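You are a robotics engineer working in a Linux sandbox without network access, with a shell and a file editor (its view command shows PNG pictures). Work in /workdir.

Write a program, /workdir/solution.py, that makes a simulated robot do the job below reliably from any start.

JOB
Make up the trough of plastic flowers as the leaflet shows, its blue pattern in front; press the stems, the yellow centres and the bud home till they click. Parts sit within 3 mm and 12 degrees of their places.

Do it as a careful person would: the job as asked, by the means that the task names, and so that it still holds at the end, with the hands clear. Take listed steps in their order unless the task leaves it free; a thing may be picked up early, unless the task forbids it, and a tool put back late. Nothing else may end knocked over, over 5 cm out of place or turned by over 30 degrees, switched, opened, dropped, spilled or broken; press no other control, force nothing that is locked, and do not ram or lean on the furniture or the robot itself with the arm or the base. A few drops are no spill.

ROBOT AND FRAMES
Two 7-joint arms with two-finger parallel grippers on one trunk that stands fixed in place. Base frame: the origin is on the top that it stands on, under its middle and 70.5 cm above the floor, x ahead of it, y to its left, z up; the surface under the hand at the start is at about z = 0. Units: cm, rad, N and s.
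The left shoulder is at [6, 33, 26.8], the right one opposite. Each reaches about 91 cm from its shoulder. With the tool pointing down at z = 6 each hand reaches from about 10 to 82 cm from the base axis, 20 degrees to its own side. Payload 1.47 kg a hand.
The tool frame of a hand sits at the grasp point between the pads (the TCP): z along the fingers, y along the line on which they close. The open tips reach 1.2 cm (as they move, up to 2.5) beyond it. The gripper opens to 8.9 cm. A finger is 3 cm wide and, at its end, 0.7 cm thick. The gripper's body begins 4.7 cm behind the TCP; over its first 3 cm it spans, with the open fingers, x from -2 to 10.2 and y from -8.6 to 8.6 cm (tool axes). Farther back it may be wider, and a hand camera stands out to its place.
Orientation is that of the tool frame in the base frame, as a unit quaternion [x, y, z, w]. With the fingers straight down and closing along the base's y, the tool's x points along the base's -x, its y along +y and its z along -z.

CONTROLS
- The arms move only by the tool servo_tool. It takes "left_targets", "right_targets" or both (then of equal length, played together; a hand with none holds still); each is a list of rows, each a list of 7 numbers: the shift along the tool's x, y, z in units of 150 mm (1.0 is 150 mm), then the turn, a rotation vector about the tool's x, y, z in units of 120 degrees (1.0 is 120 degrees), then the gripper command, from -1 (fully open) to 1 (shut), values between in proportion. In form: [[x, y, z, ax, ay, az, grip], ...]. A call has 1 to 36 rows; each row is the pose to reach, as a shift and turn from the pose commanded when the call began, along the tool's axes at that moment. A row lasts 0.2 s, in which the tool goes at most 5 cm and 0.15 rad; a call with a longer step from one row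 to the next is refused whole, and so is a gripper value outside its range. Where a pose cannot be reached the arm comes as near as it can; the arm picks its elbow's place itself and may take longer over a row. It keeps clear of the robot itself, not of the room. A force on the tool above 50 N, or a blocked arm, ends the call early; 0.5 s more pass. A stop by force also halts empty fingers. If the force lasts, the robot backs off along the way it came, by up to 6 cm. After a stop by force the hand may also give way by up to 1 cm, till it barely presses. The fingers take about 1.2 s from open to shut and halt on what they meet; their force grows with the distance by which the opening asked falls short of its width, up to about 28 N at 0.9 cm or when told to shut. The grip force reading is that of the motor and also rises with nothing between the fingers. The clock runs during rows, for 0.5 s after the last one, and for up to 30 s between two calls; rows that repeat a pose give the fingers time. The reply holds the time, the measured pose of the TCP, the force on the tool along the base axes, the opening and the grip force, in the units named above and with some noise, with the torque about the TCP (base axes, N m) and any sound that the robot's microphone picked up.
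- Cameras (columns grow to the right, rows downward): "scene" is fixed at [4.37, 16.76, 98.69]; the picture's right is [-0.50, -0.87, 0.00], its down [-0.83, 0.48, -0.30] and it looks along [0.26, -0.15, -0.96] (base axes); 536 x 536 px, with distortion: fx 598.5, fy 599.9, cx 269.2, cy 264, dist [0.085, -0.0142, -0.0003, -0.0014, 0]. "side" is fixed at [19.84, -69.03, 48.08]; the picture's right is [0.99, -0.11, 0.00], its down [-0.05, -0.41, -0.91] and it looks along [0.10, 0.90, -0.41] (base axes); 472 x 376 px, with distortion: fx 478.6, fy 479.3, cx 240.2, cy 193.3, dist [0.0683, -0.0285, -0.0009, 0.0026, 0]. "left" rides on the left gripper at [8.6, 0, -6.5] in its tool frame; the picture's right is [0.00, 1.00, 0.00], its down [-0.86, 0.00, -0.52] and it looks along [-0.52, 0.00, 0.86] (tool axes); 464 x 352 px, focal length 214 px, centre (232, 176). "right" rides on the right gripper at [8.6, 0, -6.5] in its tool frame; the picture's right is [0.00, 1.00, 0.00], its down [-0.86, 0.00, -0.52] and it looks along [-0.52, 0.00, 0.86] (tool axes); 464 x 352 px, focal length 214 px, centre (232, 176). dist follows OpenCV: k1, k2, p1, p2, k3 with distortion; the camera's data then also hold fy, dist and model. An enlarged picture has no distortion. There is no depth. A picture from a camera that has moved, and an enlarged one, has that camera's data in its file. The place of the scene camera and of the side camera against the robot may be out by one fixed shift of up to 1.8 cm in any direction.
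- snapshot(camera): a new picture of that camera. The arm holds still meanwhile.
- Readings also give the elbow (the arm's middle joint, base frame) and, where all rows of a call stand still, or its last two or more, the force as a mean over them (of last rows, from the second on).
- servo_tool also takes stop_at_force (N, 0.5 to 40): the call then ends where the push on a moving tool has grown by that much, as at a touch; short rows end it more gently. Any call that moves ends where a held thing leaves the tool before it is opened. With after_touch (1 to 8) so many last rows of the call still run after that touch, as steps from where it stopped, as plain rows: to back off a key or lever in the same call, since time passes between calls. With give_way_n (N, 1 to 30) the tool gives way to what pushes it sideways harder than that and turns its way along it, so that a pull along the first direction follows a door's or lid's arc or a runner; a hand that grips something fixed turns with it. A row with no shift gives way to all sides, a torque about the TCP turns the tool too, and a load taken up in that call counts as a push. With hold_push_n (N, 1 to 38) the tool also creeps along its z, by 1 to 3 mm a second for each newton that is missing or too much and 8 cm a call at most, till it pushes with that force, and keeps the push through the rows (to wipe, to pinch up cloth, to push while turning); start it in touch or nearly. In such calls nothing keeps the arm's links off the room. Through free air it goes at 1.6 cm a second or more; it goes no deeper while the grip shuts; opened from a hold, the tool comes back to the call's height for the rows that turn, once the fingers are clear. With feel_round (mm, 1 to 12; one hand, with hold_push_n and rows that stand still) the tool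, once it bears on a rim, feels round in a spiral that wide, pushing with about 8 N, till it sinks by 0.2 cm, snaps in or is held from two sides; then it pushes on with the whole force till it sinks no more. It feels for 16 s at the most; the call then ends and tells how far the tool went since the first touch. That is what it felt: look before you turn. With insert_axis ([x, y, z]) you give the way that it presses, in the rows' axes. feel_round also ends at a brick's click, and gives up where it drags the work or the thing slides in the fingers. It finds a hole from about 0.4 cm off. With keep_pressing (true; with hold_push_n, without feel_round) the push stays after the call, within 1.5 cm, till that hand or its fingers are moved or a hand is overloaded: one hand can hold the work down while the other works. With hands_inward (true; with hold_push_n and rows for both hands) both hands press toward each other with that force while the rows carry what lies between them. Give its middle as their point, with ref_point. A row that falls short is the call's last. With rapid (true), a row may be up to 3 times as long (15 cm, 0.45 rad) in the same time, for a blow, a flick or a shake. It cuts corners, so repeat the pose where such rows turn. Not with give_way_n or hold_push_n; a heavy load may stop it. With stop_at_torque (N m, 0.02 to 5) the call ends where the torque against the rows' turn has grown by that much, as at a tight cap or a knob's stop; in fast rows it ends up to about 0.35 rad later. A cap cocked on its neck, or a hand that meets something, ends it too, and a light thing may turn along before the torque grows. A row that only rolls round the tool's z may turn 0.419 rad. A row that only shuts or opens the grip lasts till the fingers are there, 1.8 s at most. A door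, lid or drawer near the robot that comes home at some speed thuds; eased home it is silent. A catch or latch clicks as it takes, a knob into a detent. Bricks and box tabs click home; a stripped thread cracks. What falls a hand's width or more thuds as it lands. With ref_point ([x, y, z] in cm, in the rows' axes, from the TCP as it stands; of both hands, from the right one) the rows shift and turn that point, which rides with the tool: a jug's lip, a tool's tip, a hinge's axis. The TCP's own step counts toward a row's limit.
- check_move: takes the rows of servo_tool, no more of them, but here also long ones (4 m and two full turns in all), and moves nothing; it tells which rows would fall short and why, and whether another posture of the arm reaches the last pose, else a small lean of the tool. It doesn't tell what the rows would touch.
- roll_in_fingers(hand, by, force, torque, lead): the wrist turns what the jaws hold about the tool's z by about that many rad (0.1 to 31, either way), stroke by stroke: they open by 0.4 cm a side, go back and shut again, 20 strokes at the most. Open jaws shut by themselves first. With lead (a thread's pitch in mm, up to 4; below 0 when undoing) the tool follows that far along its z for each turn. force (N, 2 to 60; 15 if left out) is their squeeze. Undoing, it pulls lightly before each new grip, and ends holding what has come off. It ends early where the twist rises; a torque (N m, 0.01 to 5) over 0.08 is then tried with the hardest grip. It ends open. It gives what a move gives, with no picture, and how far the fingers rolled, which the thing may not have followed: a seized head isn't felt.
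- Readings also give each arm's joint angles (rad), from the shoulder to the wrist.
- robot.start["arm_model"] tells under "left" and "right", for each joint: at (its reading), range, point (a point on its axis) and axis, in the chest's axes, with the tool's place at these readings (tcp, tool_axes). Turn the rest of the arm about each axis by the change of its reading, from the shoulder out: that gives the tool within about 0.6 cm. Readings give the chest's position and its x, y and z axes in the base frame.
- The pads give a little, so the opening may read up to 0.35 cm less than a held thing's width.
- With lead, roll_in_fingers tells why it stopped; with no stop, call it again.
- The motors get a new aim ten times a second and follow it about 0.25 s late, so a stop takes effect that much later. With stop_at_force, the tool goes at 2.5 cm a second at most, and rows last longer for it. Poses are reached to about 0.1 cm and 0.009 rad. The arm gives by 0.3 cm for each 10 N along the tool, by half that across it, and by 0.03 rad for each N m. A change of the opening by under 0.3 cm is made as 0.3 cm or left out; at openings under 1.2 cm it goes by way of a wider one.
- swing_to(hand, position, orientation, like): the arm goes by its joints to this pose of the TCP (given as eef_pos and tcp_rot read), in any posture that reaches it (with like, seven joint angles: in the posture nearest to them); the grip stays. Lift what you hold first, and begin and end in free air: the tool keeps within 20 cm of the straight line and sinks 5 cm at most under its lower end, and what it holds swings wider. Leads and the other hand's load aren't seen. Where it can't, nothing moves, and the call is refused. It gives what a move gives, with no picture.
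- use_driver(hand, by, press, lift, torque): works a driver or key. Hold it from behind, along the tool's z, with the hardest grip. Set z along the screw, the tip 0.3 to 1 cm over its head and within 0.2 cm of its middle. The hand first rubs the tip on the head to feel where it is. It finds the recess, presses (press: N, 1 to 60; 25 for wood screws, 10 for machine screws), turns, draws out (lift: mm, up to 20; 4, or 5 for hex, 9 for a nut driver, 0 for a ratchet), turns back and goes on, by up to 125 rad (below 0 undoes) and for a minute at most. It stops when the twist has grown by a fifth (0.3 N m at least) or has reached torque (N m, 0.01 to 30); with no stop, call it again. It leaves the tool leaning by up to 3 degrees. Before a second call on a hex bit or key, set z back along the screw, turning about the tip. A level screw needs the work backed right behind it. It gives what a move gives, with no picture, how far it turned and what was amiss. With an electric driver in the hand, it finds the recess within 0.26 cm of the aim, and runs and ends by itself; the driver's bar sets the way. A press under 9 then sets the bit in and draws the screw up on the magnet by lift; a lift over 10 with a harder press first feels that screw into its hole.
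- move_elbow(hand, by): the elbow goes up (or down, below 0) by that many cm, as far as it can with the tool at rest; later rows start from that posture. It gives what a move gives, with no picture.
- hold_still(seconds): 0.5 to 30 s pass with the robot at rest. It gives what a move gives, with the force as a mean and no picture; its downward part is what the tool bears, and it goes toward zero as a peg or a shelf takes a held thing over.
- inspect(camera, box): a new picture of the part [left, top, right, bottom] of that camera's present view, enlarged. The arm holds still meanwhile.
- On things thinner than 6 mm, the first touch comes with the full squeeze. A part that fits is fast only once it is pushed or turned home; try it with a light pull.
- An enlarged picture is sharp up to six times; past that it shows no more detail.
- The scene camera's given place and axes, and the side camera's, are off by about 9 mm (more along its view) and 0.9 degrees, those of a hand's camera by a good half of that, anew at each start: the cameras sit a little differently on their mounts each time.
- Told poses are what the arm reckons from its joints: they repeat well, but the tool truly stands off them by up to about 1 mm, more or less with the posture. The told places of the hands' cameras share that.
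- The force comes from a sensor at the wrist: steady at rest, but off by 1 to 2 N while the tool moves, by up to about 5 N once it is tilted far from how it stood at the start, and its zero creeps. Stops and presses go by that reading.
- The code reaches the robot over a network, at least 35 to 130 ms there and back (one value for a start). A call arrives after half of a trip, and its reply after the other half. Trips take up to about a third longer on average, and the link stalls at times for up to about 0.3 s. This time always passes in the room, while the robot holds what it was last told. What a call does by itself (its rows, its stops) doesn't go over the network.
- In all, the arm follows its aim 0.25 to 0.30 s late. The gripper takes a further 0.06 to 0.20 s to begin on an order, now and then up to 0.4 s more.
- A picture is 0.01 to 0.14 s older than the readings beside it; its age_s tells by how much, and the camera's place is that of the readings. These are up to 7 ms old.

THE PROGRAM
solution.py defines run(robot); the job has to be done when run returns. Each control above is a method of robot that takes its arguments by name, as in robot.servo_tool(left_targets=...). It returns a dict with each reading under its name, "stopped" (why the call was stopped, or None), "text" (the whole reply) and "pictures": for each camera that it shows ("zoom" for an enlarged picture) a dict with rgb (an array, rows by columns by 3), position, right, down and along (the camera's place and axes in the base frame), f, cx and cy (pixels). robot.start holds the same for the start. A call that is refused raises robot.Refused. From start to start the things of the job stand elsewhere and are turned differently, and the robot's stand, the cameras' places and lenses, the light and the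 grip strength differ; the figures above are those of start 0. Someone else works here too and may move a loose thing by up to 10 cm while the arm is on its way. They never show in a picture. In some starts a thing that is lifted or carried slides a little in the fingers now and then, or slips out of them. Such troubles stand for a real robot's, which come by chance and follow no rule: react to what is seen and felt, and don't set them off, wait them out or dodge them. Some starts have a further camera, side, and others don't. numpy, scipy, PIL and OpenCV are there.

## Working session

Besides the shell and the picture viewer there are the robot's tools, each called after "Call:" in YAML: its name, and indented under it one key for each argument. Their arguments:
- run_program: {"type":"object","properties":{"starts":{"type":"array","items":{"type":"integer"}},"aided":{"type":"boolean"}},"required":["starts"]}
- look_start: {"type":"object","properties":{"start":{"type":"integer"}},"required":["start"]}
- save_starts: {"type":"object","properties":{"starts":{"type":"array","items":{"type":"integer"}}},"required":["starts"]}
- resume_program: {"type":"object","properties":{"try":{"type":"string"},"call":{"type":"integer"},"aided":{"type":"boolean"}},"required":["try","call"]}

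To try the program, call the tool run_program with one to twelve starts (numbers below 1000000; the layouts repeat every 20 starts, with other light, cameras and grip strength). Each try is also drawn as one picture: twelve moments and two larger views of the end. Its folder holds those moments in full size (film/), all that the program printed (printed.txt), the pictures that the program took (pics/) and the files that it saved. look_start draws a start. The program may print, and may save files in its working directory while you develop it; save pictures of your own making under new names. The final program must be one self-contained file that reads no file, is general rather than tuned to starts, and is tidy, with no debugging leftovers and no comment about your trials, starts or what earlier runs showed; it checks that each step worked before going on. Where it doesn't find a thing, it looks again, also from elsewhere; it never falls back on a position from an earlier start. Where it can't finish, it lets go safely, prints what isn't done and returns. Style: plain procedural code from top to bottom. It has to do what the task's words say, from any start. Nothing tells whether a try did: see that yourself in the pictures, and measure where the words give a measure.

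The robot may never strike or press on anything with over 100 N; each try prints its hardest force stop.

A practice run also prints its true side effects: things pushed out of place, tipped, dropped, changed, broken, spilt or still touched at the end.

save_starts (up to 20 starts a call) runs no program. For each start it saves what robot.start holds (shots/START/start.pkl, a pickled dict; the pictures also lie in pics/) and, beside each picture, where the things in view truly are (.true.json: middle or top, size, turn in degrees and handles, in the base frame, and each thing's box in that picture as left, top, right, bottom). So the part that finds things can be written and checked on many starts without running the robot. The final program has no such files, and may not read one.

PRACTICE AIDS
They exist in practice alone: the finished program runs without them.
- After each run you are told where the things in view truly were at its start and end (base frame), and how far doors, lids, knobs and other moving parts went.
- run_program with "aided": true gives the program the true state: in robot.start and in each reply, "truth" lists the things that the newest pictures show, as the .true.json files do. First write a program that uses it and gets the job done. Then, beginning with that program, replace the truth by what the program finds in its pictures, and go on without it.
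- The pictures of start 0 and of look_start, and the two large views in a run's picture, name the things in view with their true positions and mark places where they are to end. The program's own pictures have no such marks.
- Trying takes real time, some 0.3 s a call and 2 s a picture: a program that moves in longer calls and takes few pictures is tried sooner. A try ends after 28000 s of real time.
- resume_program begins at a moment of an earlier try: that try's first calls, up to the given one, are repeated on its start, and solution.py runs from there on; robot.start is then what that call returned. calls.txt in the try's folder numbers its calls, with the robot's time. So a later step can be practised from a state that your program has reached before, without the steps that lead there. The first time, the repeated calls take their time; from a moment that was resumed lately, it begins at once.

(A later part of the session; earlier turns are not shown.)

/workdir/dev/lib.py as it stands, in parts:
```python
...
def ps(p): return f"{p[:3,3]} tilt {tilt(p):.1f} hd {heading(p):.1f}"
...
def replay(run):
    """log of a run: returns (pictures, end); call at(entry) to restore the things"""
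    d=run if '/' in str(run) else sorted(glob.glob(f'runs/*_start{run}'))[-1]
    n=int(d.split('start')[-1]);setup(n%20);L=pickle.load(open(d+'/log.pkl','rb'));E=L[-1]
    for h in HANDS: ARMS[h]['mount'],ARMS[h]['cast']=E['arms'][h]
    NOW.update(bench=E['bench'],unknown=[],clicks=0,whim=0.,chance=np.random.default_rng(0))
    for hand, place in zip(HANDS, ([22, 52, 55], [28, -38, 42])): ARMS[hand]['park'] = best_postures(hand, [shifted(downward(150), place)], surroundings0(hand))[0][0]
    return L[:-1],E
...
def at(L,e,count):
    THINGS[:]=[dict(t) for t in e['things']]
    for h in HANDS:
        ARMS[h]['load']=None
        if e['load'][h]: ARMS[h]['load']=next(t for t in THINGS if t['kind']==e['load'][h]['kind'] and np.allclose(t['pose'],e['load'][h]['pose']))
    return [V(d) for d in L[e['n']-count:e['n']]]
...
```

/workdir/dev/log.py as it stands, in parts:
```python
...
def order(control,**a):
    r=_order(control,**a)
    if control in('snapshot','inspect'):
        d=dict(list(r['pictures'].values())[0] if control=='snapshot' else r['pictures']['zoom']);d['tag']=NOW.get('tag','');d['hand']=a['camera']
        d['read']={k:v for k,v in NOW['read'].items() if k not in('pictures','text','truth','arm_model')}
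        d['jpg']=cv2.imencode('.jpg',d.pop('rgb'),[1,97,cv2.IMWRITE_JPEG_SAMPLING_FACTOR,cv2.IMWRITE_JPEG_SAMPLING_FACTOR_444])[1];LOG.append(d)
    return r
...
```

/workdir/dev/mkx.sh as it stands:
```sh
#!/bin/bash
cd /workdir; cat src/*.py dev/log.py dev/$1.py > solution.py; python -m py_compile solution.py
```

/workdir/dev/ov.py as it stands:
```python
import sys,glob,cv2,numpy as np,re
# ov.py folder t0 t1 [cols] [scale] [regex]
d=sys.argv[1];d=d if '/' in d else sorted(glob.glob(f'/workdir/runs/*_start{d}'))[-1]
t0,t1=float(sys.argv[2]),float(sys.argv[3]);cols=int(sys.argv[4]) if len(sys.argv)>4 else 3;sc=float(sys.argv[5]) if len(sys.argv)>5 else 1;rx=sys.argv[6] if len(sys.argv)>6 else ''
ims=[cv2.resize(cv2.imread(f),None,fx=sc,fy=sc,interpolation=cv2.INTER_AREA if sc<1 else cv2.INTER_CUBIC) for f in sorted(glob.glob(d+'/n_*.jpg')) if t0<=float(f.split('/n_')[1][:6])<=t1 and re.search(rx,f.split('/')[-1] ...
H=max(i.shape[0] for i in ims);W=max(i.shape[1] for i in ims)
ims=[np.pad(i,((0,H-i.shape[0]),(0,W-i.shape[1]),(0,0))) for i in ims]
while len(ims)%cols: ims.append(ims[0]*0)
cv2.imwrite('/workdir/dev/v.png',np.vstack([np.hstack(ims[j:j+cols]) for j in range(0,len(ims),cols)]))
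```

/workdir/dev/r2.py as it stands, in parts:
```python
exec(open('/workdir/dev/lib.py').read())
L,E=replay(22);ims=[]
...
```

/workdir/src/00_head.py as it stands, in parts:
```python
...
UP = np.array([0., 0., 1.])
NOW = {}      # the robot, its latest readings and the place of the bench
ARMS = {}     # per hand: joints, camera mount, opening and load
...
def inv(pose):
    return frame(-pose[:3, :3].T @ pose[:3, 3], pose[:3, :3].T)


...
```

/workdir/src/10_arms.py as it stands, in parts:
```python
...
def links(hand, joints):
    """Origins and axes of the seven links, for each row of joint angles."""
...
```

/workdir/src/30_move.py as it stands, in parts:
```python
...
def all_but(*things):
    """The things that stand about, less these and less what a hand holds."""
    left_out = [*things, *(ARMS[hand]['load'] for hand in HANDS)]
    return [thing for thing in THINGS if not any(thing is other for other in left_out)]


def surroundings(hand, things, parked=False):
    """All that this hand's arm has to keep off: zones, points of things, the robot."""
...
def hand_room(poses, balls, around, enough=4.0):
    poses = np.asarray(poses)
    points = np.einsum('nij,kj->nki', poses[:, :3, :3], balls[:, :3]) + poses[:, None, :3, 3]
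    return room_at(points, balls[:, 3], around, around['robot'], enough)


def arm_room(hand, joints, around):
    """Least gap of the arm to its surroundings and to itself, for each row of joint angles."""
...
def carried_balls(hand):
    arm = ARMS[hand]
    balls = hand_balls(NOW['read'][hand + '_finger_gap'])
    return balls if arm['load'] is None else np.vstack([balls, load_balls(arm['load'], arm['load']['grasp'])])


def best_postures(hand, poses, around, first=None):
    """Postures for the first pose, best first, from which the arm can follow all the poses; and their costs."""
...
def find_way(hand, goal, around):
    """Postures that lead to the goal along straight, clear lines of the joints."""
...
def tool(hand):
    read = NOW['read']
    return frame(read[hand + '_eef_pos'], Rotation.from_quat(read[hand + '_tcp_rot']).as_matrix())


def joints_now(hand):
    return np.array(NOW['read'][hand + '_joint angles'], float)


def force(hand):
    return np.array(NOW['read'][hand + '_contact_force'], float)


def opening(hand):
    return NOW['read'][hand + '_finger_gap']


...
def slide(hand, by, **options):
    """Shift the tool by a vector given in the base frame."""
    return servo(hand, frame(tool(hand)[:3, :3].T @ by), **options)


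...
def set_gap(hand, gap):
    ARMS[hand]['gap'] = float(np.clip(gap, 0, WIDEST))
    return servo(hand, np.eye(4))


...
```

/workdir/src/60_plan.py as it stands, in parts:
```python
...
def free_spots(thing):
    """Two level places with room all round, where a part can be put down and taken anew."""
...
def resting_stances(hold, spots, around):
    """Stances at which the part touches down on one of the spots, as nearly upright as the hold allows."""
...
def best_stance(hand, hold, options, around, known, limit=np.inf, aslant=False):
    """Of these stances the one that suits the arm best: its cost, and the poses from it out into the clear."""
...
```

Call:
run_program:
  starts: [20,22,23,25]
  aided: true

```text
start 20: the program ran to its end; ended at 613 s after 437 calls; force stops 0; side effects: fl leaves2 is still touched; picture: runs/020_start20/film.png
truly, at the start (base frame, cm): white flower trough middle [30.5, 8.0, 4.2], turned -90.0 degrees; leaf pair middle [26.8, 32.0, 1.7], turned -34.0 degrees; green calyx middle [17.7, 18.4, 0.6], turned -109.0 degrees; large red petal cup middle [19.7, -15.1, 2.0], turned 63.0 degrees; small red petal cup middle [17.5, -5.8, 1.1], turned -162.0 degrees; leaf pair middle [33.5, 30.5, 1.7], turned -90.0 degrees; green calyx middle [38.6, 14.6, 1.4], turned 44.0 degrees; large pink petal cup middle [33.5, -14.8, 2.0], turned -90.0 degrees; small pink petal cup middle [36.1, -8.1, 1.8], turned -5.0 degrees; leaf pair middle [42.5, 30.5, 1.7], turned -90.0 degrees; green calyx middle [44.1, 20.6, 1.4], turned -63.0 degrees; large orange petal cup middle [43.4, -17.5, 2.0], turned 9.0 degrees; small orange petal cup middle [44.3, -4.6, 1.8], turned 23.0 degrees; short green stem middle [44.0, 10.5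, 6.7], turned 0.0 degrees; yellow flower centre middle [16.3, 27.9, 0.8], turned -163.0 degrees; long green stem middle [44.0, 5.5, 9.7], turned 0.0 degrees
truly, at the end (base frame, cm): white flower trough middle [30.4, 8.0, 4.2], turned -90.0 degrees; leaf pair middle [30.4, 0.5, 9.4], turned 151.0 degrees; green calyx middle [17.7, 18.4, 0.6], turned -109.0 degrees; large red petal cup middle [19.7, -15.1, 2.0], turned 63.0 degrees; small red petal cup middle [17.4, -5.8, 1.1], turned -161.0 degrees; leaf pair middle [21.3, 52.5, 52.8], turned -24.0 degrees; green calyx middle [38.6, 14.6, 1.4], turned 44.0 degrees; large pink petal cup middle [33.5, -14.8, 2.0], turned -90.0 degrees; small pink petal cup middle [36.1, -8.1, 1.8], turned -5.0 degrees; leaf pair middle [30.3, 15.5, 9.4], turned 150.0 degrees; green calyx middle [44.1, 20.6, 1.4], turned -63.0 degrees; large orange petal cup middle [43.4, -17.5, 2.0], turned 9.0 degrees; small orange petal cup middle [44.3, -4.6, 1.8], turned 23.0 degrees; short green stem middle [30.4, 15.5, 10.4], turned -82.0 degrees; yellow flower centre middle [16.3, 27.9, 0.8], turned -163.0 degrees; long green stem middle [30.4, 8.0, 13.4], turned -76.0 degrees
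303 the green leaf is not in the fingers
592 the part does not go on
603 there is no free way for the left arm
608 there is no free way for the left arm

start 22: the program ran to its end; ended at 648 s after 463 calls; force stops 0; side effects: none; picture: runs/020_start22/film.png
truly, at the start (base frame, cm): white flower trough middle [30.5, 18.0, 4.2], turned -90.0 degrees; leaf pair middle [18.1, 39.7, 0.9], turned -178.0 degrees; green calyx middle [18.2, 29.9, 0.6], turned 165.0 degrees; large red petal cup middle [24.5, -4.8, 2.0], turned -90.0 degrees; small red petal cup middle [19.2, 5.5, 1.8], turned -123.0 degrees; leaf pair middle [33.5, 40.5, 1.7], turned -90.0 degrees; green calyx middle [39.5, 27.5, 1.4], turned 81.0 degrees; large pink petal cup middle [33.5, -4.8, 2.0], turned -90.0 degrees; small pink petal cup middle [34.2, 2.5, 1.8], turned 11.0 degrees; leaf pair middle [42.5, 40.5, 1.7], turned -90.0 degrees; green calyx middle [44.4, 30.0, 1.4], turned -5.0 degrees; large orange petal cup middle [42.5, -4.8, 2.0], turned -90.0 degrees; small orange petal cup middle [44.5, 2.8, 1.8], turned -90.0 degrees; short green stem middle [44.0, 20.5, 6.7], turned 0.0 degrees; yellow flower centre middle [23.3, 10.7, 1.6], turned -134.0 degrees; long green stem middle [44.0, 15.5, 9.7], turned 0.0 degrees
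truly, at the end (base frame, cm): white flower trough middle [30.3, 18.0, 4.2], turned -89.0 degrees; leaf pair middle [18.1, 39.7, 0.9], turned -178.0 degrees; green calyx middle [18.2, 29.9, 0.6], turned 165.0 degrees; large red petal cup middle [24.5, -4.8, 2.0], turned -90.0 degrees; small red petal cup middle [19.2, 5.5, 1.8], turned -123.0 degrees; leaf pair middle [30.4, 10.5, 9.4], turned -30.0 degrees; green calyx middle [39.5, 27.5, 1.4], turned 81.0 degrees; large pink petal cup middle [33.5, -4.8, 2.0], turned -90.0 degrees; small pink petal cup middle [34.2, 2.5, 1.8], turned 11.0 degrees; leaf pair middle [30.2, 25.5, 9.4], turned 148.0 degrees; green calyx middle [44.4, 30.0, 1.4], turned -5.0 degrees; large orange petal cup middle [42.5, -4.8, 2.0], turned -90.0 degrees; small orange petal cup middle [44.5, 2.8, 1.8], turned -90.0 degrees; short green stem middle [30.2, 25.5, 10.4], turned 154.0 degrees; yellow flower centre middle [23.4, 10.7, 1.6], turned -134.0 degrees; long green stem middle [30.3, 18.0, 13.4], turned 145.0 degrees
466 the part does not go on
587 there is no free way for the left arm
648 the green leaf is not where it was
648 there is no free way for the left arm

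    ~~~~~^^^^^^^^^^^^^^^^^^^^^^^^^^^^
  File "solution.py", line 557, in swing
    raise Trouble(f'there is no free way for the {hand} arm')
<run_path>.Trouble: there is no free way for the left arm

start 23: the program ran to its end; ended at 378 s after 269 calls; force stops 0; side effects: fl leaves2 is still touched; picture: runs/020_start23/film.png
truly, at the start (base frame, cm): white flower trough middle [30.5, 13.0, 4.2], turned -90.0 degrees; leaf pair middle [25.6, 37.8, 1.7], turned -4.0 degrees; green calyx middle [26.5, 28.0, 1.4], turned -90.0 degrees; large red petal cup middle [17.5, -9.5, 1.3], turned 40.0 degrees; small red petal cup middle [21.6, 2.1, 1.8], turned -70.0 degrees; leaf pair middle [33.5, 35.5, 1.7], turned -90.0 degrees; green calyx middle [39.1, 22.1, 1.4], turned 100.0 degrees; large pink petal cup middle [35.3, -9.9, 2.0], turned -93.0 degrees; small pink petal cup middle [35.5, -2.2, 1.8], turned -90.0 degrees; leaf pair middle [42.5, 35.5, 1.7], turned -90.0 degrees; green calyx middle [44.5, 28.0, 1.4], turned -90.0 degrees; large orange petal cup middle [42.5, -9.8, 2.0], turned -90.0 degrees; small orange petal cup middle [44.5, -2.2, 1.8], turned -90.0 degrees; short green stem middle [44.0, 15.5, 6.7], turned 0.0 degrees; yellow flower centre middle [26.6, 32.3, 1.6], turned -134.0 degrees; long green stem middle [44.0, 10.5, 9.7], turned 0.0 degrees
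truly, at the end (base frame, cm): white flower trough middle [30.3, 13.1, 4.2], turned -89.0 degrees; leaf pair middle [25.6, 37.8, 1.7], turned -4.0 degrees; green calyx middle [26.5, 28.0, 1.4], turned -90.0 degrees; large red petal cup middle [17.5, -9.5, 1.3], turned 40.0 degrees; small red petal cup middle [21.6, 2.1, 1.8], turned -70.0 degrees; leaf pair middle [30.1, 20.5, 20.1], turned -29.0 degrees; green calyx middle [39.1, 22.1, 1.4], turned 100.0 degrees; large pink petal cup middle [35.3, -9.9, 2.0], turned -93.0 degrees; small pink petal cup middle [35.5, -2.2, 1.8], turned -90.0 degrees; leaf pair middle [42.5, 35.5, 1.7], turned -90.0 degrees; green calyx middle [44.5, 28.0, 1.4], turned -90.0 degrees; large orange petal cup middle [42.5, -9.8, 2.0], turned -90.0 degrees; small orange petal cup middle [44.5, -2.2, 1.8], turned -90.0 degrees; short green stem middle [30.3, 20.6, 10.4], turned -53.0 degrees; yellow flower centre middle [26.7, 32.3, 1.6], turned -134.0 degrees; long green stem middle [30.3, 13.1, 13.4], turned -82.0 degrees
375 the part does not go on
378 there is no free way for the left arm
378 there is no free way for the left arm

    ~~~~~^^^^^^^^^^^^^^^^^^^^^^^^^^^^
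  File "solution.py", line 557, in swing
    raise Trouble(f'there is no free way for the {hand} arm')
<run_path>.Trouble: there is no free way for the left arm

start 25: the program ran to its end; ended at 192 s after 128 calls; force stops 0; side effects: fl stem3 is still touched; picture: runs/020_start25/film.png
truly, at the start (base frame, cm): white flower trough middle [25.5, 8.0, 4.2], turned -90.0 degrees; leaf pair middle [19.5, 30.5, 1.7], turned -90.0 degrees; green calyx middle [16.3, 17.1, 1.4], turned -73.0 degrees; large red petal cup middle [19.7, -16.3, 2.0], turned -69.0 degrees; small red petal cup middle [24.5, -7.7, 1.8], turned 77.0 degrees; leaf pair middle [28.5, 30.5, 1.7], turned -90.0 degrees; green calyx middle [32.9, -1.0, 1.4], turned 104.0 degrees; large pink petal cup middle [28.5, -14.8, 2.0], turned -90.0 degrees; small pink petal cup middle [30.5, -7.2, 1.8], turned -90.0 degrees; leaf pair middle [37.5, 30.5, 1.7], turned -90.0 degrees; green calyx middle [39.5, 23.0, 1.4], turned -90.0 degrees; large orange petal cup middle [37.5, -14.8, 2.0], turned -90.0 degrees; small orange petal cup middle [39.5, -7.2, 1.8], turned -90.0 degrees; short green stem middle [39.0, 10.5, 6.7], turned 0.0 degrees; yellow flower centre middle [22.7, 21.9, 1.6], turned -145.0 degrees; long green stem middle [39.0, 5.5, 9.7], turned 0.0 degrees
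truly, at the end (base frame, cm): white flower trough middle [25.4, 8.2, 4.2], turned -89.0 degrees; leaf pair middle [19.5, 30.5, 1.7], turned -90.0 degrees; green calyx middle [16.3, 17.1, 1.4], turned -73.0 degrees; large red petal cup middle [19.7, -16.3, 2.0], turned -69.0 degrees; small red petal cup middle [24.5, -7.7, 1.8], turned 77.0 degrees; leaf pair middle [28.5, 30.5, 1.7], turned -90.0 degrees; green calyx middle [32.9, -1.0, 1.4], turned 104.0 degrees; large pink petal cup middle [28.5, -14.8, 2.0], turned -90.0 degrees; small pink petal cup middle [30.5, -7.2, 1.8], turned -90.0 degrees; leaf pair middle [37.5, 30.5, 1.7], turned -90.0 degrees; green calyx middle [39.5, 23.0, 1.4], turned -90.0 degrees; large orange petal cup middle [37.5, -14.8, 2.0], turned -90.0 degrees; small orange petal cup middle [39.5, -7.2, 1.8], turned -90.0 degrees; short green stem middle [25.3, 15.7, 10.4], turned 136.0 degrees; yellow flower centre middle [22.7, 21.8, 1.6], turned -145.0 degrees; long green stem middle [39.0, 5.5, 9.7], turned 0.0 degrees
184 the medium has turned in the fingers
184 the medium cannot be brought to its place in this hold
184 the medium cannot be brought to its place in this hold
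```

```bash
cd /workdir; f(){ cut -c1-150 runs/020_start$1/notes.txt | awk -v a=$2 '$1+0>=a' | grep -v 'thread (-\?[12], -\?[12])\|thread (-\?2\|thread (0, -\?2'; echo; }; f 20 280; f 23 290; f 25 130
```

```text
292 examine-leaf s1.00 [33.61 30.44  1.65] d [ 0.19 -0.01 -0.02] r [-0. -0.  0.] T0
300 GRIP leaf green right c10 lean 0 yaw 270 w2.05 gap 1.75 F8.1 [-0.2  0.1  0. ] off [-0.03  0.01  0.03] seat
303 TROUBLE the green leaf is not in the fingers
346 found [('leaf', 'green', array([33.78, 25.63,  1.67]), 0)] []
373 examine-leaf s1.03 [42.58 30.48  1.67] d [0.18 0.02 0.  ] r [ 0. -0.  1.] T0
380 GRIP leaf green right c6 lean -15 yaw 270 w2.05 gap 1.75 F9.6 [0.1 0.1 0.5] off [ 0.02  0.04 -0.02] seat
383 grasp-leaf s0.72 [0.35 0.   3.  ] d [ 0.    0.   -0.01] r [-1.  0. -0.] gap 1.75
395 pin-short s1.00 [30.35 15.55 16.3 ] d [ 0.11 -0.05 -0.03] r [ 0.  0. -0.] 
396 grasp-leaf s0.88 [ 0.35 -0.02  3.  ] d [ 0.   -0.02  0.  ] r [ 1.  0. -0.] gap 1.71
409 thread (0, 0) left -0.03 entry 7.74 lean -15 yaw 150 off [-0.01  0.03] [-0.2  1.1  2. ]
421 examine-leaf s0.94 [30.32 15.49  9.35] d [-0.02 -0.05 -0.08] r [ 0.  0. -0.] T0
421 SEAT leaf 0 [ 0.   -0.05 -0.08] T0 spin -0 False
434 examine-leaf s0.98 [26.86 32.01  1.67] d [0.15 0.03 0.  ] r [-0. -0.  0.] T0
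442 GRIP leaf green right c9 lean -15 yaw 326 w2.05 gap 1.75 F8.7 [-0.4 -0.1  0.5] off [-0.01  0.02 -0.04] seat
445 grasp-leaf s0.89 [ 0.33 -0.01  3.01] d [ 0.02 -0.01  0.01] r [-0.  0. -0.] gap 1.75
458 pin-medium s1.00 [30.4   0.54 19.29] d [ 0.19 -0.05 -0.01] r [ 0.  0. -0.] 
460 grasp-leaf s0.90 [ 0.33 -0.    3.02] d [-0.    0.01  0.01] r [-0. -0.  0.] gap 1.75
472 thread (0, 0) left -0.11 entry 7.44 lean -15 yaw 150 off [ 0.06 -0.01] [0.3 0.  0.4]
485 examine-leaf s1.00 [30.35  0.56  9.34] d [-0.04  0.06 -0.08] r [-0.  1.  1.] T1
485 SEAT leaf 2 [-0.07  0.02 -0.08] T1 spin 1 False
504 examine-leaf s1.03 [33.86 25.75  1.65] d [ 0.08  0.11 -0.01] r [ 1. -0.  1.] T0
513 GRIP leaf green left c17 lean 15 yaw 82 w2.29 gap 1.98 F4.9 [-0.2 -0.1  0.4] off [-0.02  0.03 -0.02] seat
517 grasp-leaf s0.89 [0.71 0.01 3.41] d [-0.01  0.02  0.02] r [-0.  0.  0.] gap 1.98
528 pin-long s0.98 [30.42  8.   22.32] d [0.08 0.   0.02] r [ 0. -0.  0.] 
529 grasp-leaf s1.00 [0.69 0.13 3.34] d [-0.02  0.12 -0.07] r [-4. -1. -0.] gap 1.98
538 thread (0, 0) left 9.73 entry 13.74 lean 16 yaw 331 off [-0.    0.07] [-0.1 -0.2  0.3]
542 thread (1, 0) left 9.65 entry 13.74 lean 16 yaw 331 off [-0.    0.06] [-0.9  0.3  0.3]
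546 thread (-1, 0) left 9.64 entry 13.74 lean 16 yaw 331 off [-0.07  0.09] [-0.6  0.   0.3]
550 thread (0, 1) left 9.57 entry 13.74 lean 16 yaw 331 off [-0.06  0.01] [-0.9  0.3 -0.3]
553 thread (0, -1) left 9.71 entry 13.74 lean 16 yaw 331 off [ 0.   -0.02] [-0.5  0.   0.7]
592 TROUBLE the part does not go on
603 TROUBLE there is no free way for the left arm
608 TROUBLE there is no free way for the left arm

292 GRIP leaf green left c13 lean 0 yaw 270 w2.05 gap 1.8 F6.1 [0.  0.3 0.6] off [0.04 0.06 0.06] seat
296 grasp-leaf s0.73 [0.05 0.02 3.05] d [-0.    0.02  0.04] r [-2. -0. -1.] gap 1.8
310 pin-short s0.96 [30.14 20.59 16.3 ] d [ 0.21 -0.07  0.05] r [ 0. -0.  0.] 
311 grasp-leaf s0.79 [ 0.06 -0.03  3.03] d [ 0.01 -0.05 -0.01] r [ 2.  0. -0.] gap 1.8
320 thread (0, 0) left 3.40 entry 7.19 lean 0 yaw 330 off [ 0.01 -0.07] [-0.6  0.3  0.5]
327 thread (1, 0) left 2.01 entry 7.19 lean 0 yaw 330 off [0.   0.01] [ 0.5 -0.2  0.5]
331 thread (-1, 0) left 2.16 entry 7.19 lean 0 yaw 330 off [-0.06  0.04] [-1.   1.3  0.2]
336 thread (0, 1) left 2.14 entry 7.19 lean 0 yaw 330 off [-0.    0.01] [-1.5 -0.1  0.6]
340 thread (0, -1) left 2.21 entry 7.19 lean 0 yaw 330 off [0.02 0.03] [-0.2  1.1  0.7]
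375 TROUBLE the part does not go on
378 TROUBLE there is no free way for the left arm
378 TROUBLE there is no free way for the left arm
378 Traceback (most recent call last):

140 examine-short s0.99 [25.31 15.72 10.35] d [-0.2   0.2   0.04] r [-0. -0.  3.] T0
140 SEAT short 0 [-0.2  -0.18  0.04] T0 spin 3 True
151 examine-medium s1.00 [38.99 15.52  8.17] d [ 0.07 -0.04 -0.02] r [-0. -0. -2.] T0
159 GRIP medium green left c2 lean 0 yaw 118 w0.82 gap 0.84 F28.3 [0.4 0.2 0. ] off [ 0.01 -0.02  0.03] seat
164 grasp-medium s0.59 [-5.71  0.1  10.44] d [-5.75  0.06 -0.57] r [ -3. -40.   6.] gap 0.48
182 holes-trough s1.39 [25.37  8.22  4.09] d [-0.15  0.2  -0.01] r [ 0.  0. -0.] 
184 grasp-medium s1.00 [ 1.45  0.03 13.12] d [ 7.15 -0.07  2.68] r [-16.  42.  51.] gap 0.48
184 TROUBLE the medium has turned in the fingers
184 TROUBLE the medium cannot be brought to its place in this hold
184 TROUBLE the medium cannot be brought to its place in this hold
```

```bash
cd /workdir; f(){ cut -c1-150 runs/020_start$1/notes.txt | awk -v a=$2 '$1+0>=a' | grep -v 'thread (-\?[12], -\?[12])\|thread (-\?2\|thread (0, -\?2'; echo; }; f 22 280
```

```text
285 push 6 True [-0.6  0.2 24.6] [ 0.08 -0.07 -0.15]
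295 examine-long s0.99 [30.24 18.   13.37] d [0.01 0.02 0.04] r [-0.  0. -1.] T0
295 SEAT long 1 [-0.01 -0.03  0.04] T0 spin -1 True
310 examine-leaf s1.00 [42.53 40.56  1.61] d [-0.09  0.13 -0.02] r [ 0. -0. -0.] T0
316 GRIP leaf green left c9 lean -15 yaw 270 w2.05 gap 1.8 F7.4 [-0.1  0.  -0.1] off [ 0.04  0.04 -0.02] seat
319 grasp-leaf s0.82 [0.37 0.01 3.01] d [0.01 0.01 0.  ] r [-1.  0.  0.] gap 1.8
329 pin-short s1.00 [30.21 25.51 16.27] d [ 0.37 -0.05  0.03] r [ 0. -0.  0.] 
330 grasp-leaf s0.85 [0.37 0.   3.02] d [-0.   -0.01  0.01] r [0. 0. 0.] gap 1.8
340 thread (0, 0) left 3.91 entry 7.74 lean -16 yaw 151 off [ 0.01 -0.04] [ 0.   0.1 -0.2]
349 thread (1, 0) left -0.14 entry 7.74 lean -16 yaw 151 off [-0.01 -0.01] [-0.2  0.  -0.3]
362 examine-leaf s0.99 [30.18 25.42  9.3 ] d [-0.   -0.08 -0.1 ] r [-0.  0. -3.] T0
362 SEAT leaf 0 [ 0.04 -0.07 -0.1 ] T0 spin -3 False
377 examine-leaf s1.02 [33.55 40.56  1.62] d [-0.07  0.13 -0.01] r [ 0. -0. -0.] T0
385 GRIP leaf green left c13 lean 0 yaw 270 w2.05 gap 1.75 F7.1 [-0.1  0.2  0. ] off [-0.02 -0.    0.03] seat
389 grasp-leaf s0.82 [ 0.01 -0.02  3.47] d [ 0.01 -0.02  0.04] r [-0.  0. -0.] gap 1.75
402 pin-medium s1.00 [30.42 10.58 19.22] d [ 0.03  0.05 -0.04] r [ 0. -0. -0.] 
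404 grasp-leaf s0.86 [0.01 0.01 3.49] d [-0.    0.03  0.01] r [-1. -0. -0.] gap 1.75
414 thread (0, 0) left 3.49 entry 7.44 lean 0 yaw 330 off [-0.04 -0.02] [-0.2  0.  -0.6]
420 thread (1, 0) left 2.32 entry 7.44 lean 0 yaw 330 off [ 0.04 -0.04] [ 0.  -0.1  0.2]
425 thread (-1, 0) left 2.25 entry 7.44 lean 0 yaw 330 off [-0.04  0.01] [-0.5  0.  -0.1]
428 thread (0, 1) left 2.39 entry 7.44 lean 0 yaw 330 off [ 0.02 -0.03] [-1.  -0.9 -1.2]
433 thread (0, -1) left 2.24 entry 7.44 lean 0 yaw 330 off [0.06 0.04] [ 0.1 -0.1 -0.3]
466 TROUBLE the part does not go on
478 down [27.57  1.96  0.76] lean 0 yaw 300 [-0.2  0.2 -0.7]
523 found [] []
540 examine-leaf s1.03 [27.59  1.84  1.61] d [ 0.02 -0.13 -0.02] r [-0. -0. -1.] T0
545 GRIP leaf green left c7 lean 0 yaw 299 w2.05 gap 1.75 F6.5 [-0.5  0.2 -0.3] off [-0.01 -0.08  0.01] seat
548 grasp-leaf s0.88 [-0.07 -0.02  3.39] d [-0.   -0.03 -0.02] r [0. 0. 0.] gap 1.75
558 pin-medium s1.00 [30.49 10.52 19.25] d [ 0.07 -0.05  0.03] r [ 0. -0. -0.] 
559 grasp-leaf s0.83 [-0.07 -0.03  3.38] d [ 0.   -0.02 -0.  ] r [ 1. -0. -0.] gap 1.73
572 thread (0, 0) left -0.14 entry 7.44 lean 0 yaw 331 off [-0.01  0.01] [-0.5 -0.1 -0.6]
586 examine-leaf s0.99 [30.41 10.59  9.28] d [-0.02  0.06 -0.09] r [ 0. -0. -1.] T0
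586 SEAT leaf 2 [-0.05  0.05 -0.09] T0 spin -1 False
587 TROUBLE there is no free way for the left arm
628 found [] []
648 examine-leaf s0.48 [18.25 39.69  0.86] d [0.03 0.1  0.  ] r [ 0.  1. -2.] T1
648 TROUBLE the green leaf is not where it was
648 TROUBLE there is no free way for the left arm
648 Traceback (most recent call last):
```

```bash
cd /workdir; python dev/ov.py 25 160 190 2 1 grasp; cp dev/v.png dev/a.png; python dev/ov.py 20 515 530 2 1 grasp; cp dev/v.png dev/b.png;python dev/ov.py 22 640 650 2 1 ; python -c "
import cv2,numpy as np
cv2.imwrite('dev/v.png',np.vstack([cv2.imread(f'dev/{k}.png') for k in 'abv']))"; grep -n "" runs/020_start23/calls.txt | sed -n 225,245p | cut -c1-200
```

```text
225:225 313.6 s servo_tool
226:226 316.9 s servo_tool
227:227 320.4 s servo_tool
228:228 321.2 s servo_tool
229:229 322.5 s servo_tool
230:230 325.7 s servo_tool
231:231 327.3 s servo_tool
232:232 328.1 s servo_tool
233:233 329.4 s servo_tool
234:234 331.3 s servo_tool
235:235 332.1 s servo_tool
236:236 333.5 s servo_tool
237:237 335.9 s servo_tool
238:238 336.8 s servo_tool
239:239 338.0 s servo_tool
240:240 340.2 s servo_tool
241:241 341.0 s servo_tool
242:242 342.3 s servo_tool
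243:243 344.7 s servo_tool
244:244 345.5 s servo_tool
245:245 346.8 s servo_tool
```

View /workdir/dev/v.png

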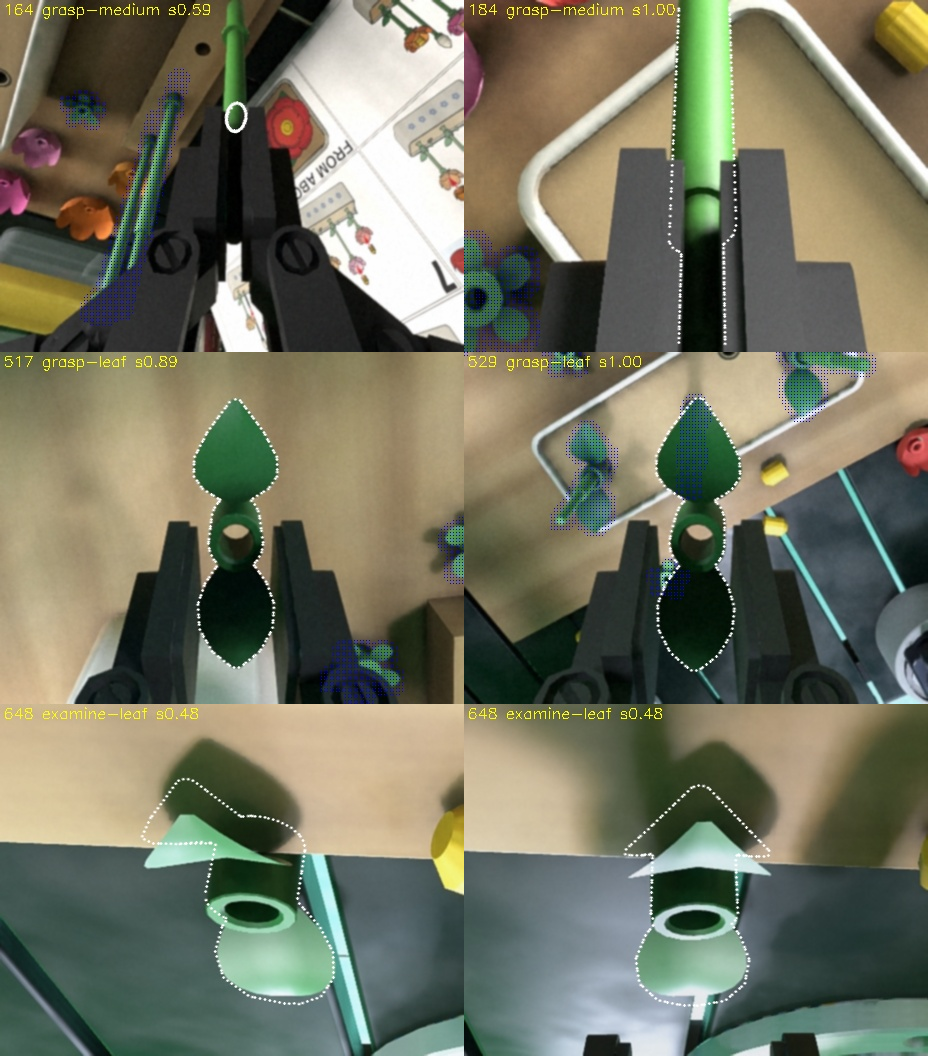

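```bash
cd /workdir; cat > dev/r3.py <<'E'
exec(open('/workdir/dev/lib.py').read())
def rooms(hand,q,around):
    o,a=links(hand,q);P=np.concatenate([a[:,6],o[:,6,:,None]],2);return arm_room(hand,q,around),hand_room(P,carried_balls(hand),around)
L,E=replay(22)
e=[e for e in E['views'] if round(e['time'])==648][0];at(L,e,1)
ar=surroundings('left',all_but());q=np.array([joints_now('left'),ARMS['left']['park']]);print(q,rooms('left',q,ar),tool('left')[:3,3]);t=time.time();print(len(find_way('left',q[1],ar)),time.time()-t)
goal=q[0]
e=[e for e in E['views'] if round(e['time'])==586][0];at(L,e,1)
ar=surroundings('left',all_but());q=np.array([joints_now('left'),goal]);print(q,rooms('left',q,ar),tool('left')[:3,3]);t=time.time();print(len(find_way('left',q[1],ar)),time.time()-t)
L,E=replay(23)
e=E['views'][-1];at(L,e,1);ld=ARMS['left']['load'];ar=surroundings('left',all_but())
print(joints_now('left'),rooms('left',joints_now('left')[None],ar),tool('left')[:3,3],free_spots(ld))
way=best_stance('left',ld,resting_stances(ld,free_spots(ld),ar),ar,{})[1];print(ps(way[0]),len(way))
G=best_postures('left',way[::-1],ar)[0];print(G[:48:8],rooms('left',G[:48:8],ar));print([len(find_way('left',g,ar)) for g in G[:48:8]])
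E
python dev/r3.py; tail -12 runs/020_start23/calls.txt; tail -8 runs/020_start20/calls.txt
```

```text
[[ 1.984  0.628 -2.162  2.936  0.38   1.162 -0.585]
 [-0.891 -0.455  0.011  1.486  0.006  2.11   1.739]] (array([1.128, 4.   ]), array([2.529, 4.   ])) [18.29 39.58  6.58]
0 0.7233328819274902
[[ 0.768 -0.51   0.229  2.501  0.14   1.131  0.398]
 [ 1.984  0.628 -2.162  2.936  0.38   1.162 -0.585]] (array([4.   , 1.128]), array([4.   , 2.696])) [22.72  4.7  23.03]
3 0.5753190517425537
[ 2.538  1.18  -2.304  2.642  0.737  1.499 -0.754] (array([0.88]), array([1.679])) [29.78 20.67 21.11] [[26.534 -6.984  0.779]
 [34.57  31.008  0.779]]
[26.425 -6.974  3.825] tilt 178.0 hd -79.0 2
[[ 1.016  0.192  0.093  2.319 -0.09   0.629  0.126]
 [ 0.062  0.393  1.055  2.29  -0.58   0.732  0.479]
 [ 1.433  0.202 -0.322  2.319  0.048  0.628  0.025]
 [ 0.76   0.672  0.544  1.681  2.677 -0.917 -2.697]
 [-2.574 -0.771 -2.289  1.713  2.421 -0.998 -2.496]
 [-0.213  0.965  1.456  2.223 -1.15   1.159  0.832]] (array([4.   , 4.   , 2.412, 4.   , 3.942, 1.999]), array([2.9, 2.9, 2.9, 2.9, 2.9, 2.9]))
[0, 0, 0, 0, 0, 0]
256 362.9 s servo_tool
257 364.1 s servo_tool
258 366.1 s servo_tool
259 366.9 s servo_tool
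260 368.2 s servo_tool
261 370.7 s servo_tool
262 371.6 s servo_tool
263 372.8 s servo_tool
264 374.5 s servo_tool
265 375.4 s servo_tool
266 376.8 s servo_tool
267 378.4 s servo_tool
417 591.6 s servo_tool
418 593.1 s servo_tool
419 595.1 s servo_tool
420 598.2 s swing_to
421 603.2 s swing_to
422 608.2 s swing_to
423 610.9 s swing_to
424 613.4 s swing_to
```

```bash
cd /workdir; cat > dev/t12.py <<'E'
def run(robot):
    NOW.update(robot=robot, read=robot.start, settled=True, clicks=0)
    h='left';ARMS[h]=dict(gap=2.05-.55);P=tool(h)
    def show(tag):
        order('hold_still',seconds=.5);print(tag,(inv(P)@tool(h))[:3,3],force(h)@P[:3,:3],np.array(NOW['read'][h+'_torque'])@P[:3,:3],opening(h),NOW['read'][h+'_grasp_force'])
    show('start');order('inspect',camera=h,box=[150,130,310,290])
    for k in range(12):
        slide(h,-.15*UP);show(k)
        if k in(3,11): order('inspect',camera=h,box=[150,130,310,290])
        if abs(force(h)).max()>14: break
    set_gap(h,2.5);show('open');order('inspect',camera=h,box=[150,130,310,290])
E
dev/mkx.sh t12
```

```text
(no output)
```

Call:
resume_program:
  try: "020_start23"
  call: 233
  aided: true

```text
start 23: the program ran to its end; ended at 357 s after 31 calls; force stops 0; side effects: none; picture: runs/021_start23/film.png
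truly, at the start (base frame, cm): white flower trough middle [30.5, 13.0, 4.2], turned -90.0 degrees; leaf pair middle [25.6, 37.8, 1.7], turned -4.0 degrees; green calyx middle [26.5, 28.0, 1.4], turned -90.0 degrees; large red petal cup middle [17.5, -9.5, 1.3], turned 40.0 degrees; small red petal cup middle [21.6, 2.1, 1.8], turned -70.0 degrees; leaf pair middle [33.5, 35.5, 1.7], turned -90.0 degrees; green calyx middle [39.1, 22.1, 1.4], turned 100.0 degrees; large pink petal cup middle [35.3, -9.9, 2.0], turned -93.0 degrees; small pink petal cup middle [35.5, -2.2, 1.8], turned -90.0 degrees; leaf pair middle [42.5, 35.5, 1.7], turned -90.0 degrees; green calyx middle [44.5, 28.0, 1.4], turned -90.0 degrees; large orange petal cup middle [42.5, -9.8, 2.0], turned -90.0 degrees; small orange petal cup middle [44.5, -2.2, 1.8], turned -90.0 degrees; short green stem middle [44.0, 15.5, 6.7], turned 0.0 degrees; yellow flower centre middle [26.6, 32.3, 1.6], turned -134.0 degrees; long green stem middle [44.0, 10.5, 9.7], turned 0.0 degrees
truly, at the end (base frame, cm): white flower trough middle [30.3, 13.0, 4.2], turned -89.0 degrees; leaf pair middle [25.6, 37.8, 1.7], turned -4.0 degrees; green calyx middle [26.5, 28.0, 1.4], turned -90.0 degrees; large red petal cup middle [17.5, -9.5, 1.3], turned 40.0 degrees; small red petal cup middle [21.6, 2.1, 1.8], turned -70.0 degrees; leaf pair middle [30.2, 20.5, 9.4], turned -31.0 degrees; green calyx middle [39.1, 22.1, 1.4], turned 100.0 degrees; large pink petal cup middle [35.3, -9.9, 2.0], turned -93.0 degrees; small pink petal cup middle [35.5, -2.2, 1.8], turned -90.0 degrees; leaf pair middle [42.5, 35.5, 1.7], turned -90.0 degrees; green calyx middle [44.5, 28.0, 1.4], turned -90.0 degrees; large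 orange petal cup middle [42.5, -9.8, 2.0], turned -90.0 degrees; small orange petal cup middle [44.5, -2.2, 1.8], turned -90.0 degrees; short green stem middle [30.2, 20.5, 10.4], turned -53.0 degrees; yellow flower centre middle [26.7, 32.3, 1.6], turned -134.0 degrees; long green stem middle [30.3, 13.0, 13.4], turned -82.0 degrees
start [ 0.01 -0.01 -0.  ] [-2.36 -0.49  0.21] [ 0.01 -0.06 -0.  ] 2.0 11.8
0 [-0.01 -0.02  0.11] [-1.9  -0.29 -0.59] [-0.    0.01  0.  ] 2.0 11.1
1 [-0.01 -0.02  0.28] [-0.87 -0.31 -0.4 ] [-0.02 -0.02  0.  ] 2.0 11.2
2 [-0.01 -0.    0.45] [-1.44 -0.09 -0.49] [-0.01 -0.02 -0.01] 2.0 11.5
3 [-0.03 -0.01  0.48] [-1.08 -0.65 -3.  ] [-0.06 -0.05 -0.01] 2.0 11.6
4 [ 0.01 -0.03  0.5 ] [-3.03  0.01 -6.09] [ 0.03 -0.12 -0.01] 2.0 11.0
5 [ 0.02 -0.03  0.54] [ -3.61   0.23 -10.39] [ 0.08 -0.21 -0.01] 2.0 11.1
6 [ 0.05 -0.05  0.68] [-3.51  0.4  -9.79] [ 0.06 -0.13 -0.01] 2.0 11.3
7 [ 0.04 -0.02  1.19] [-0.88  0.28 -0.9 ] [-0.04 -0.06  0.  ] 2.0 11.2
8 [ 0.04 -0.01  1.2 ] [-1.12  0.29 -3.3 ] [-0.   -0.07  0.01] 2.0 11.1
9 [ 0.04 -0.04  1.49] [-0.23  0.02 -1.7 ] [-0.02 -0.05  0.  ] 2.0 11.3
10 [ 0.04 -0.02  1.63] [-0.36 -0.02 -0.5 ] [-0.04  0.03  0.01] 2.0 11.2
11 [ 0.02 -0.02  1.8 ] [-0.17  0.1  -0.3 ] [-0.02 -0.02  0.  ] 2.0 11.0
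open [ 0.02 -0.02  1.8 ] [-0.02 -0.22 -0.4 ] [-0.05 -0.01  0.  ] 2.52 0.0
```

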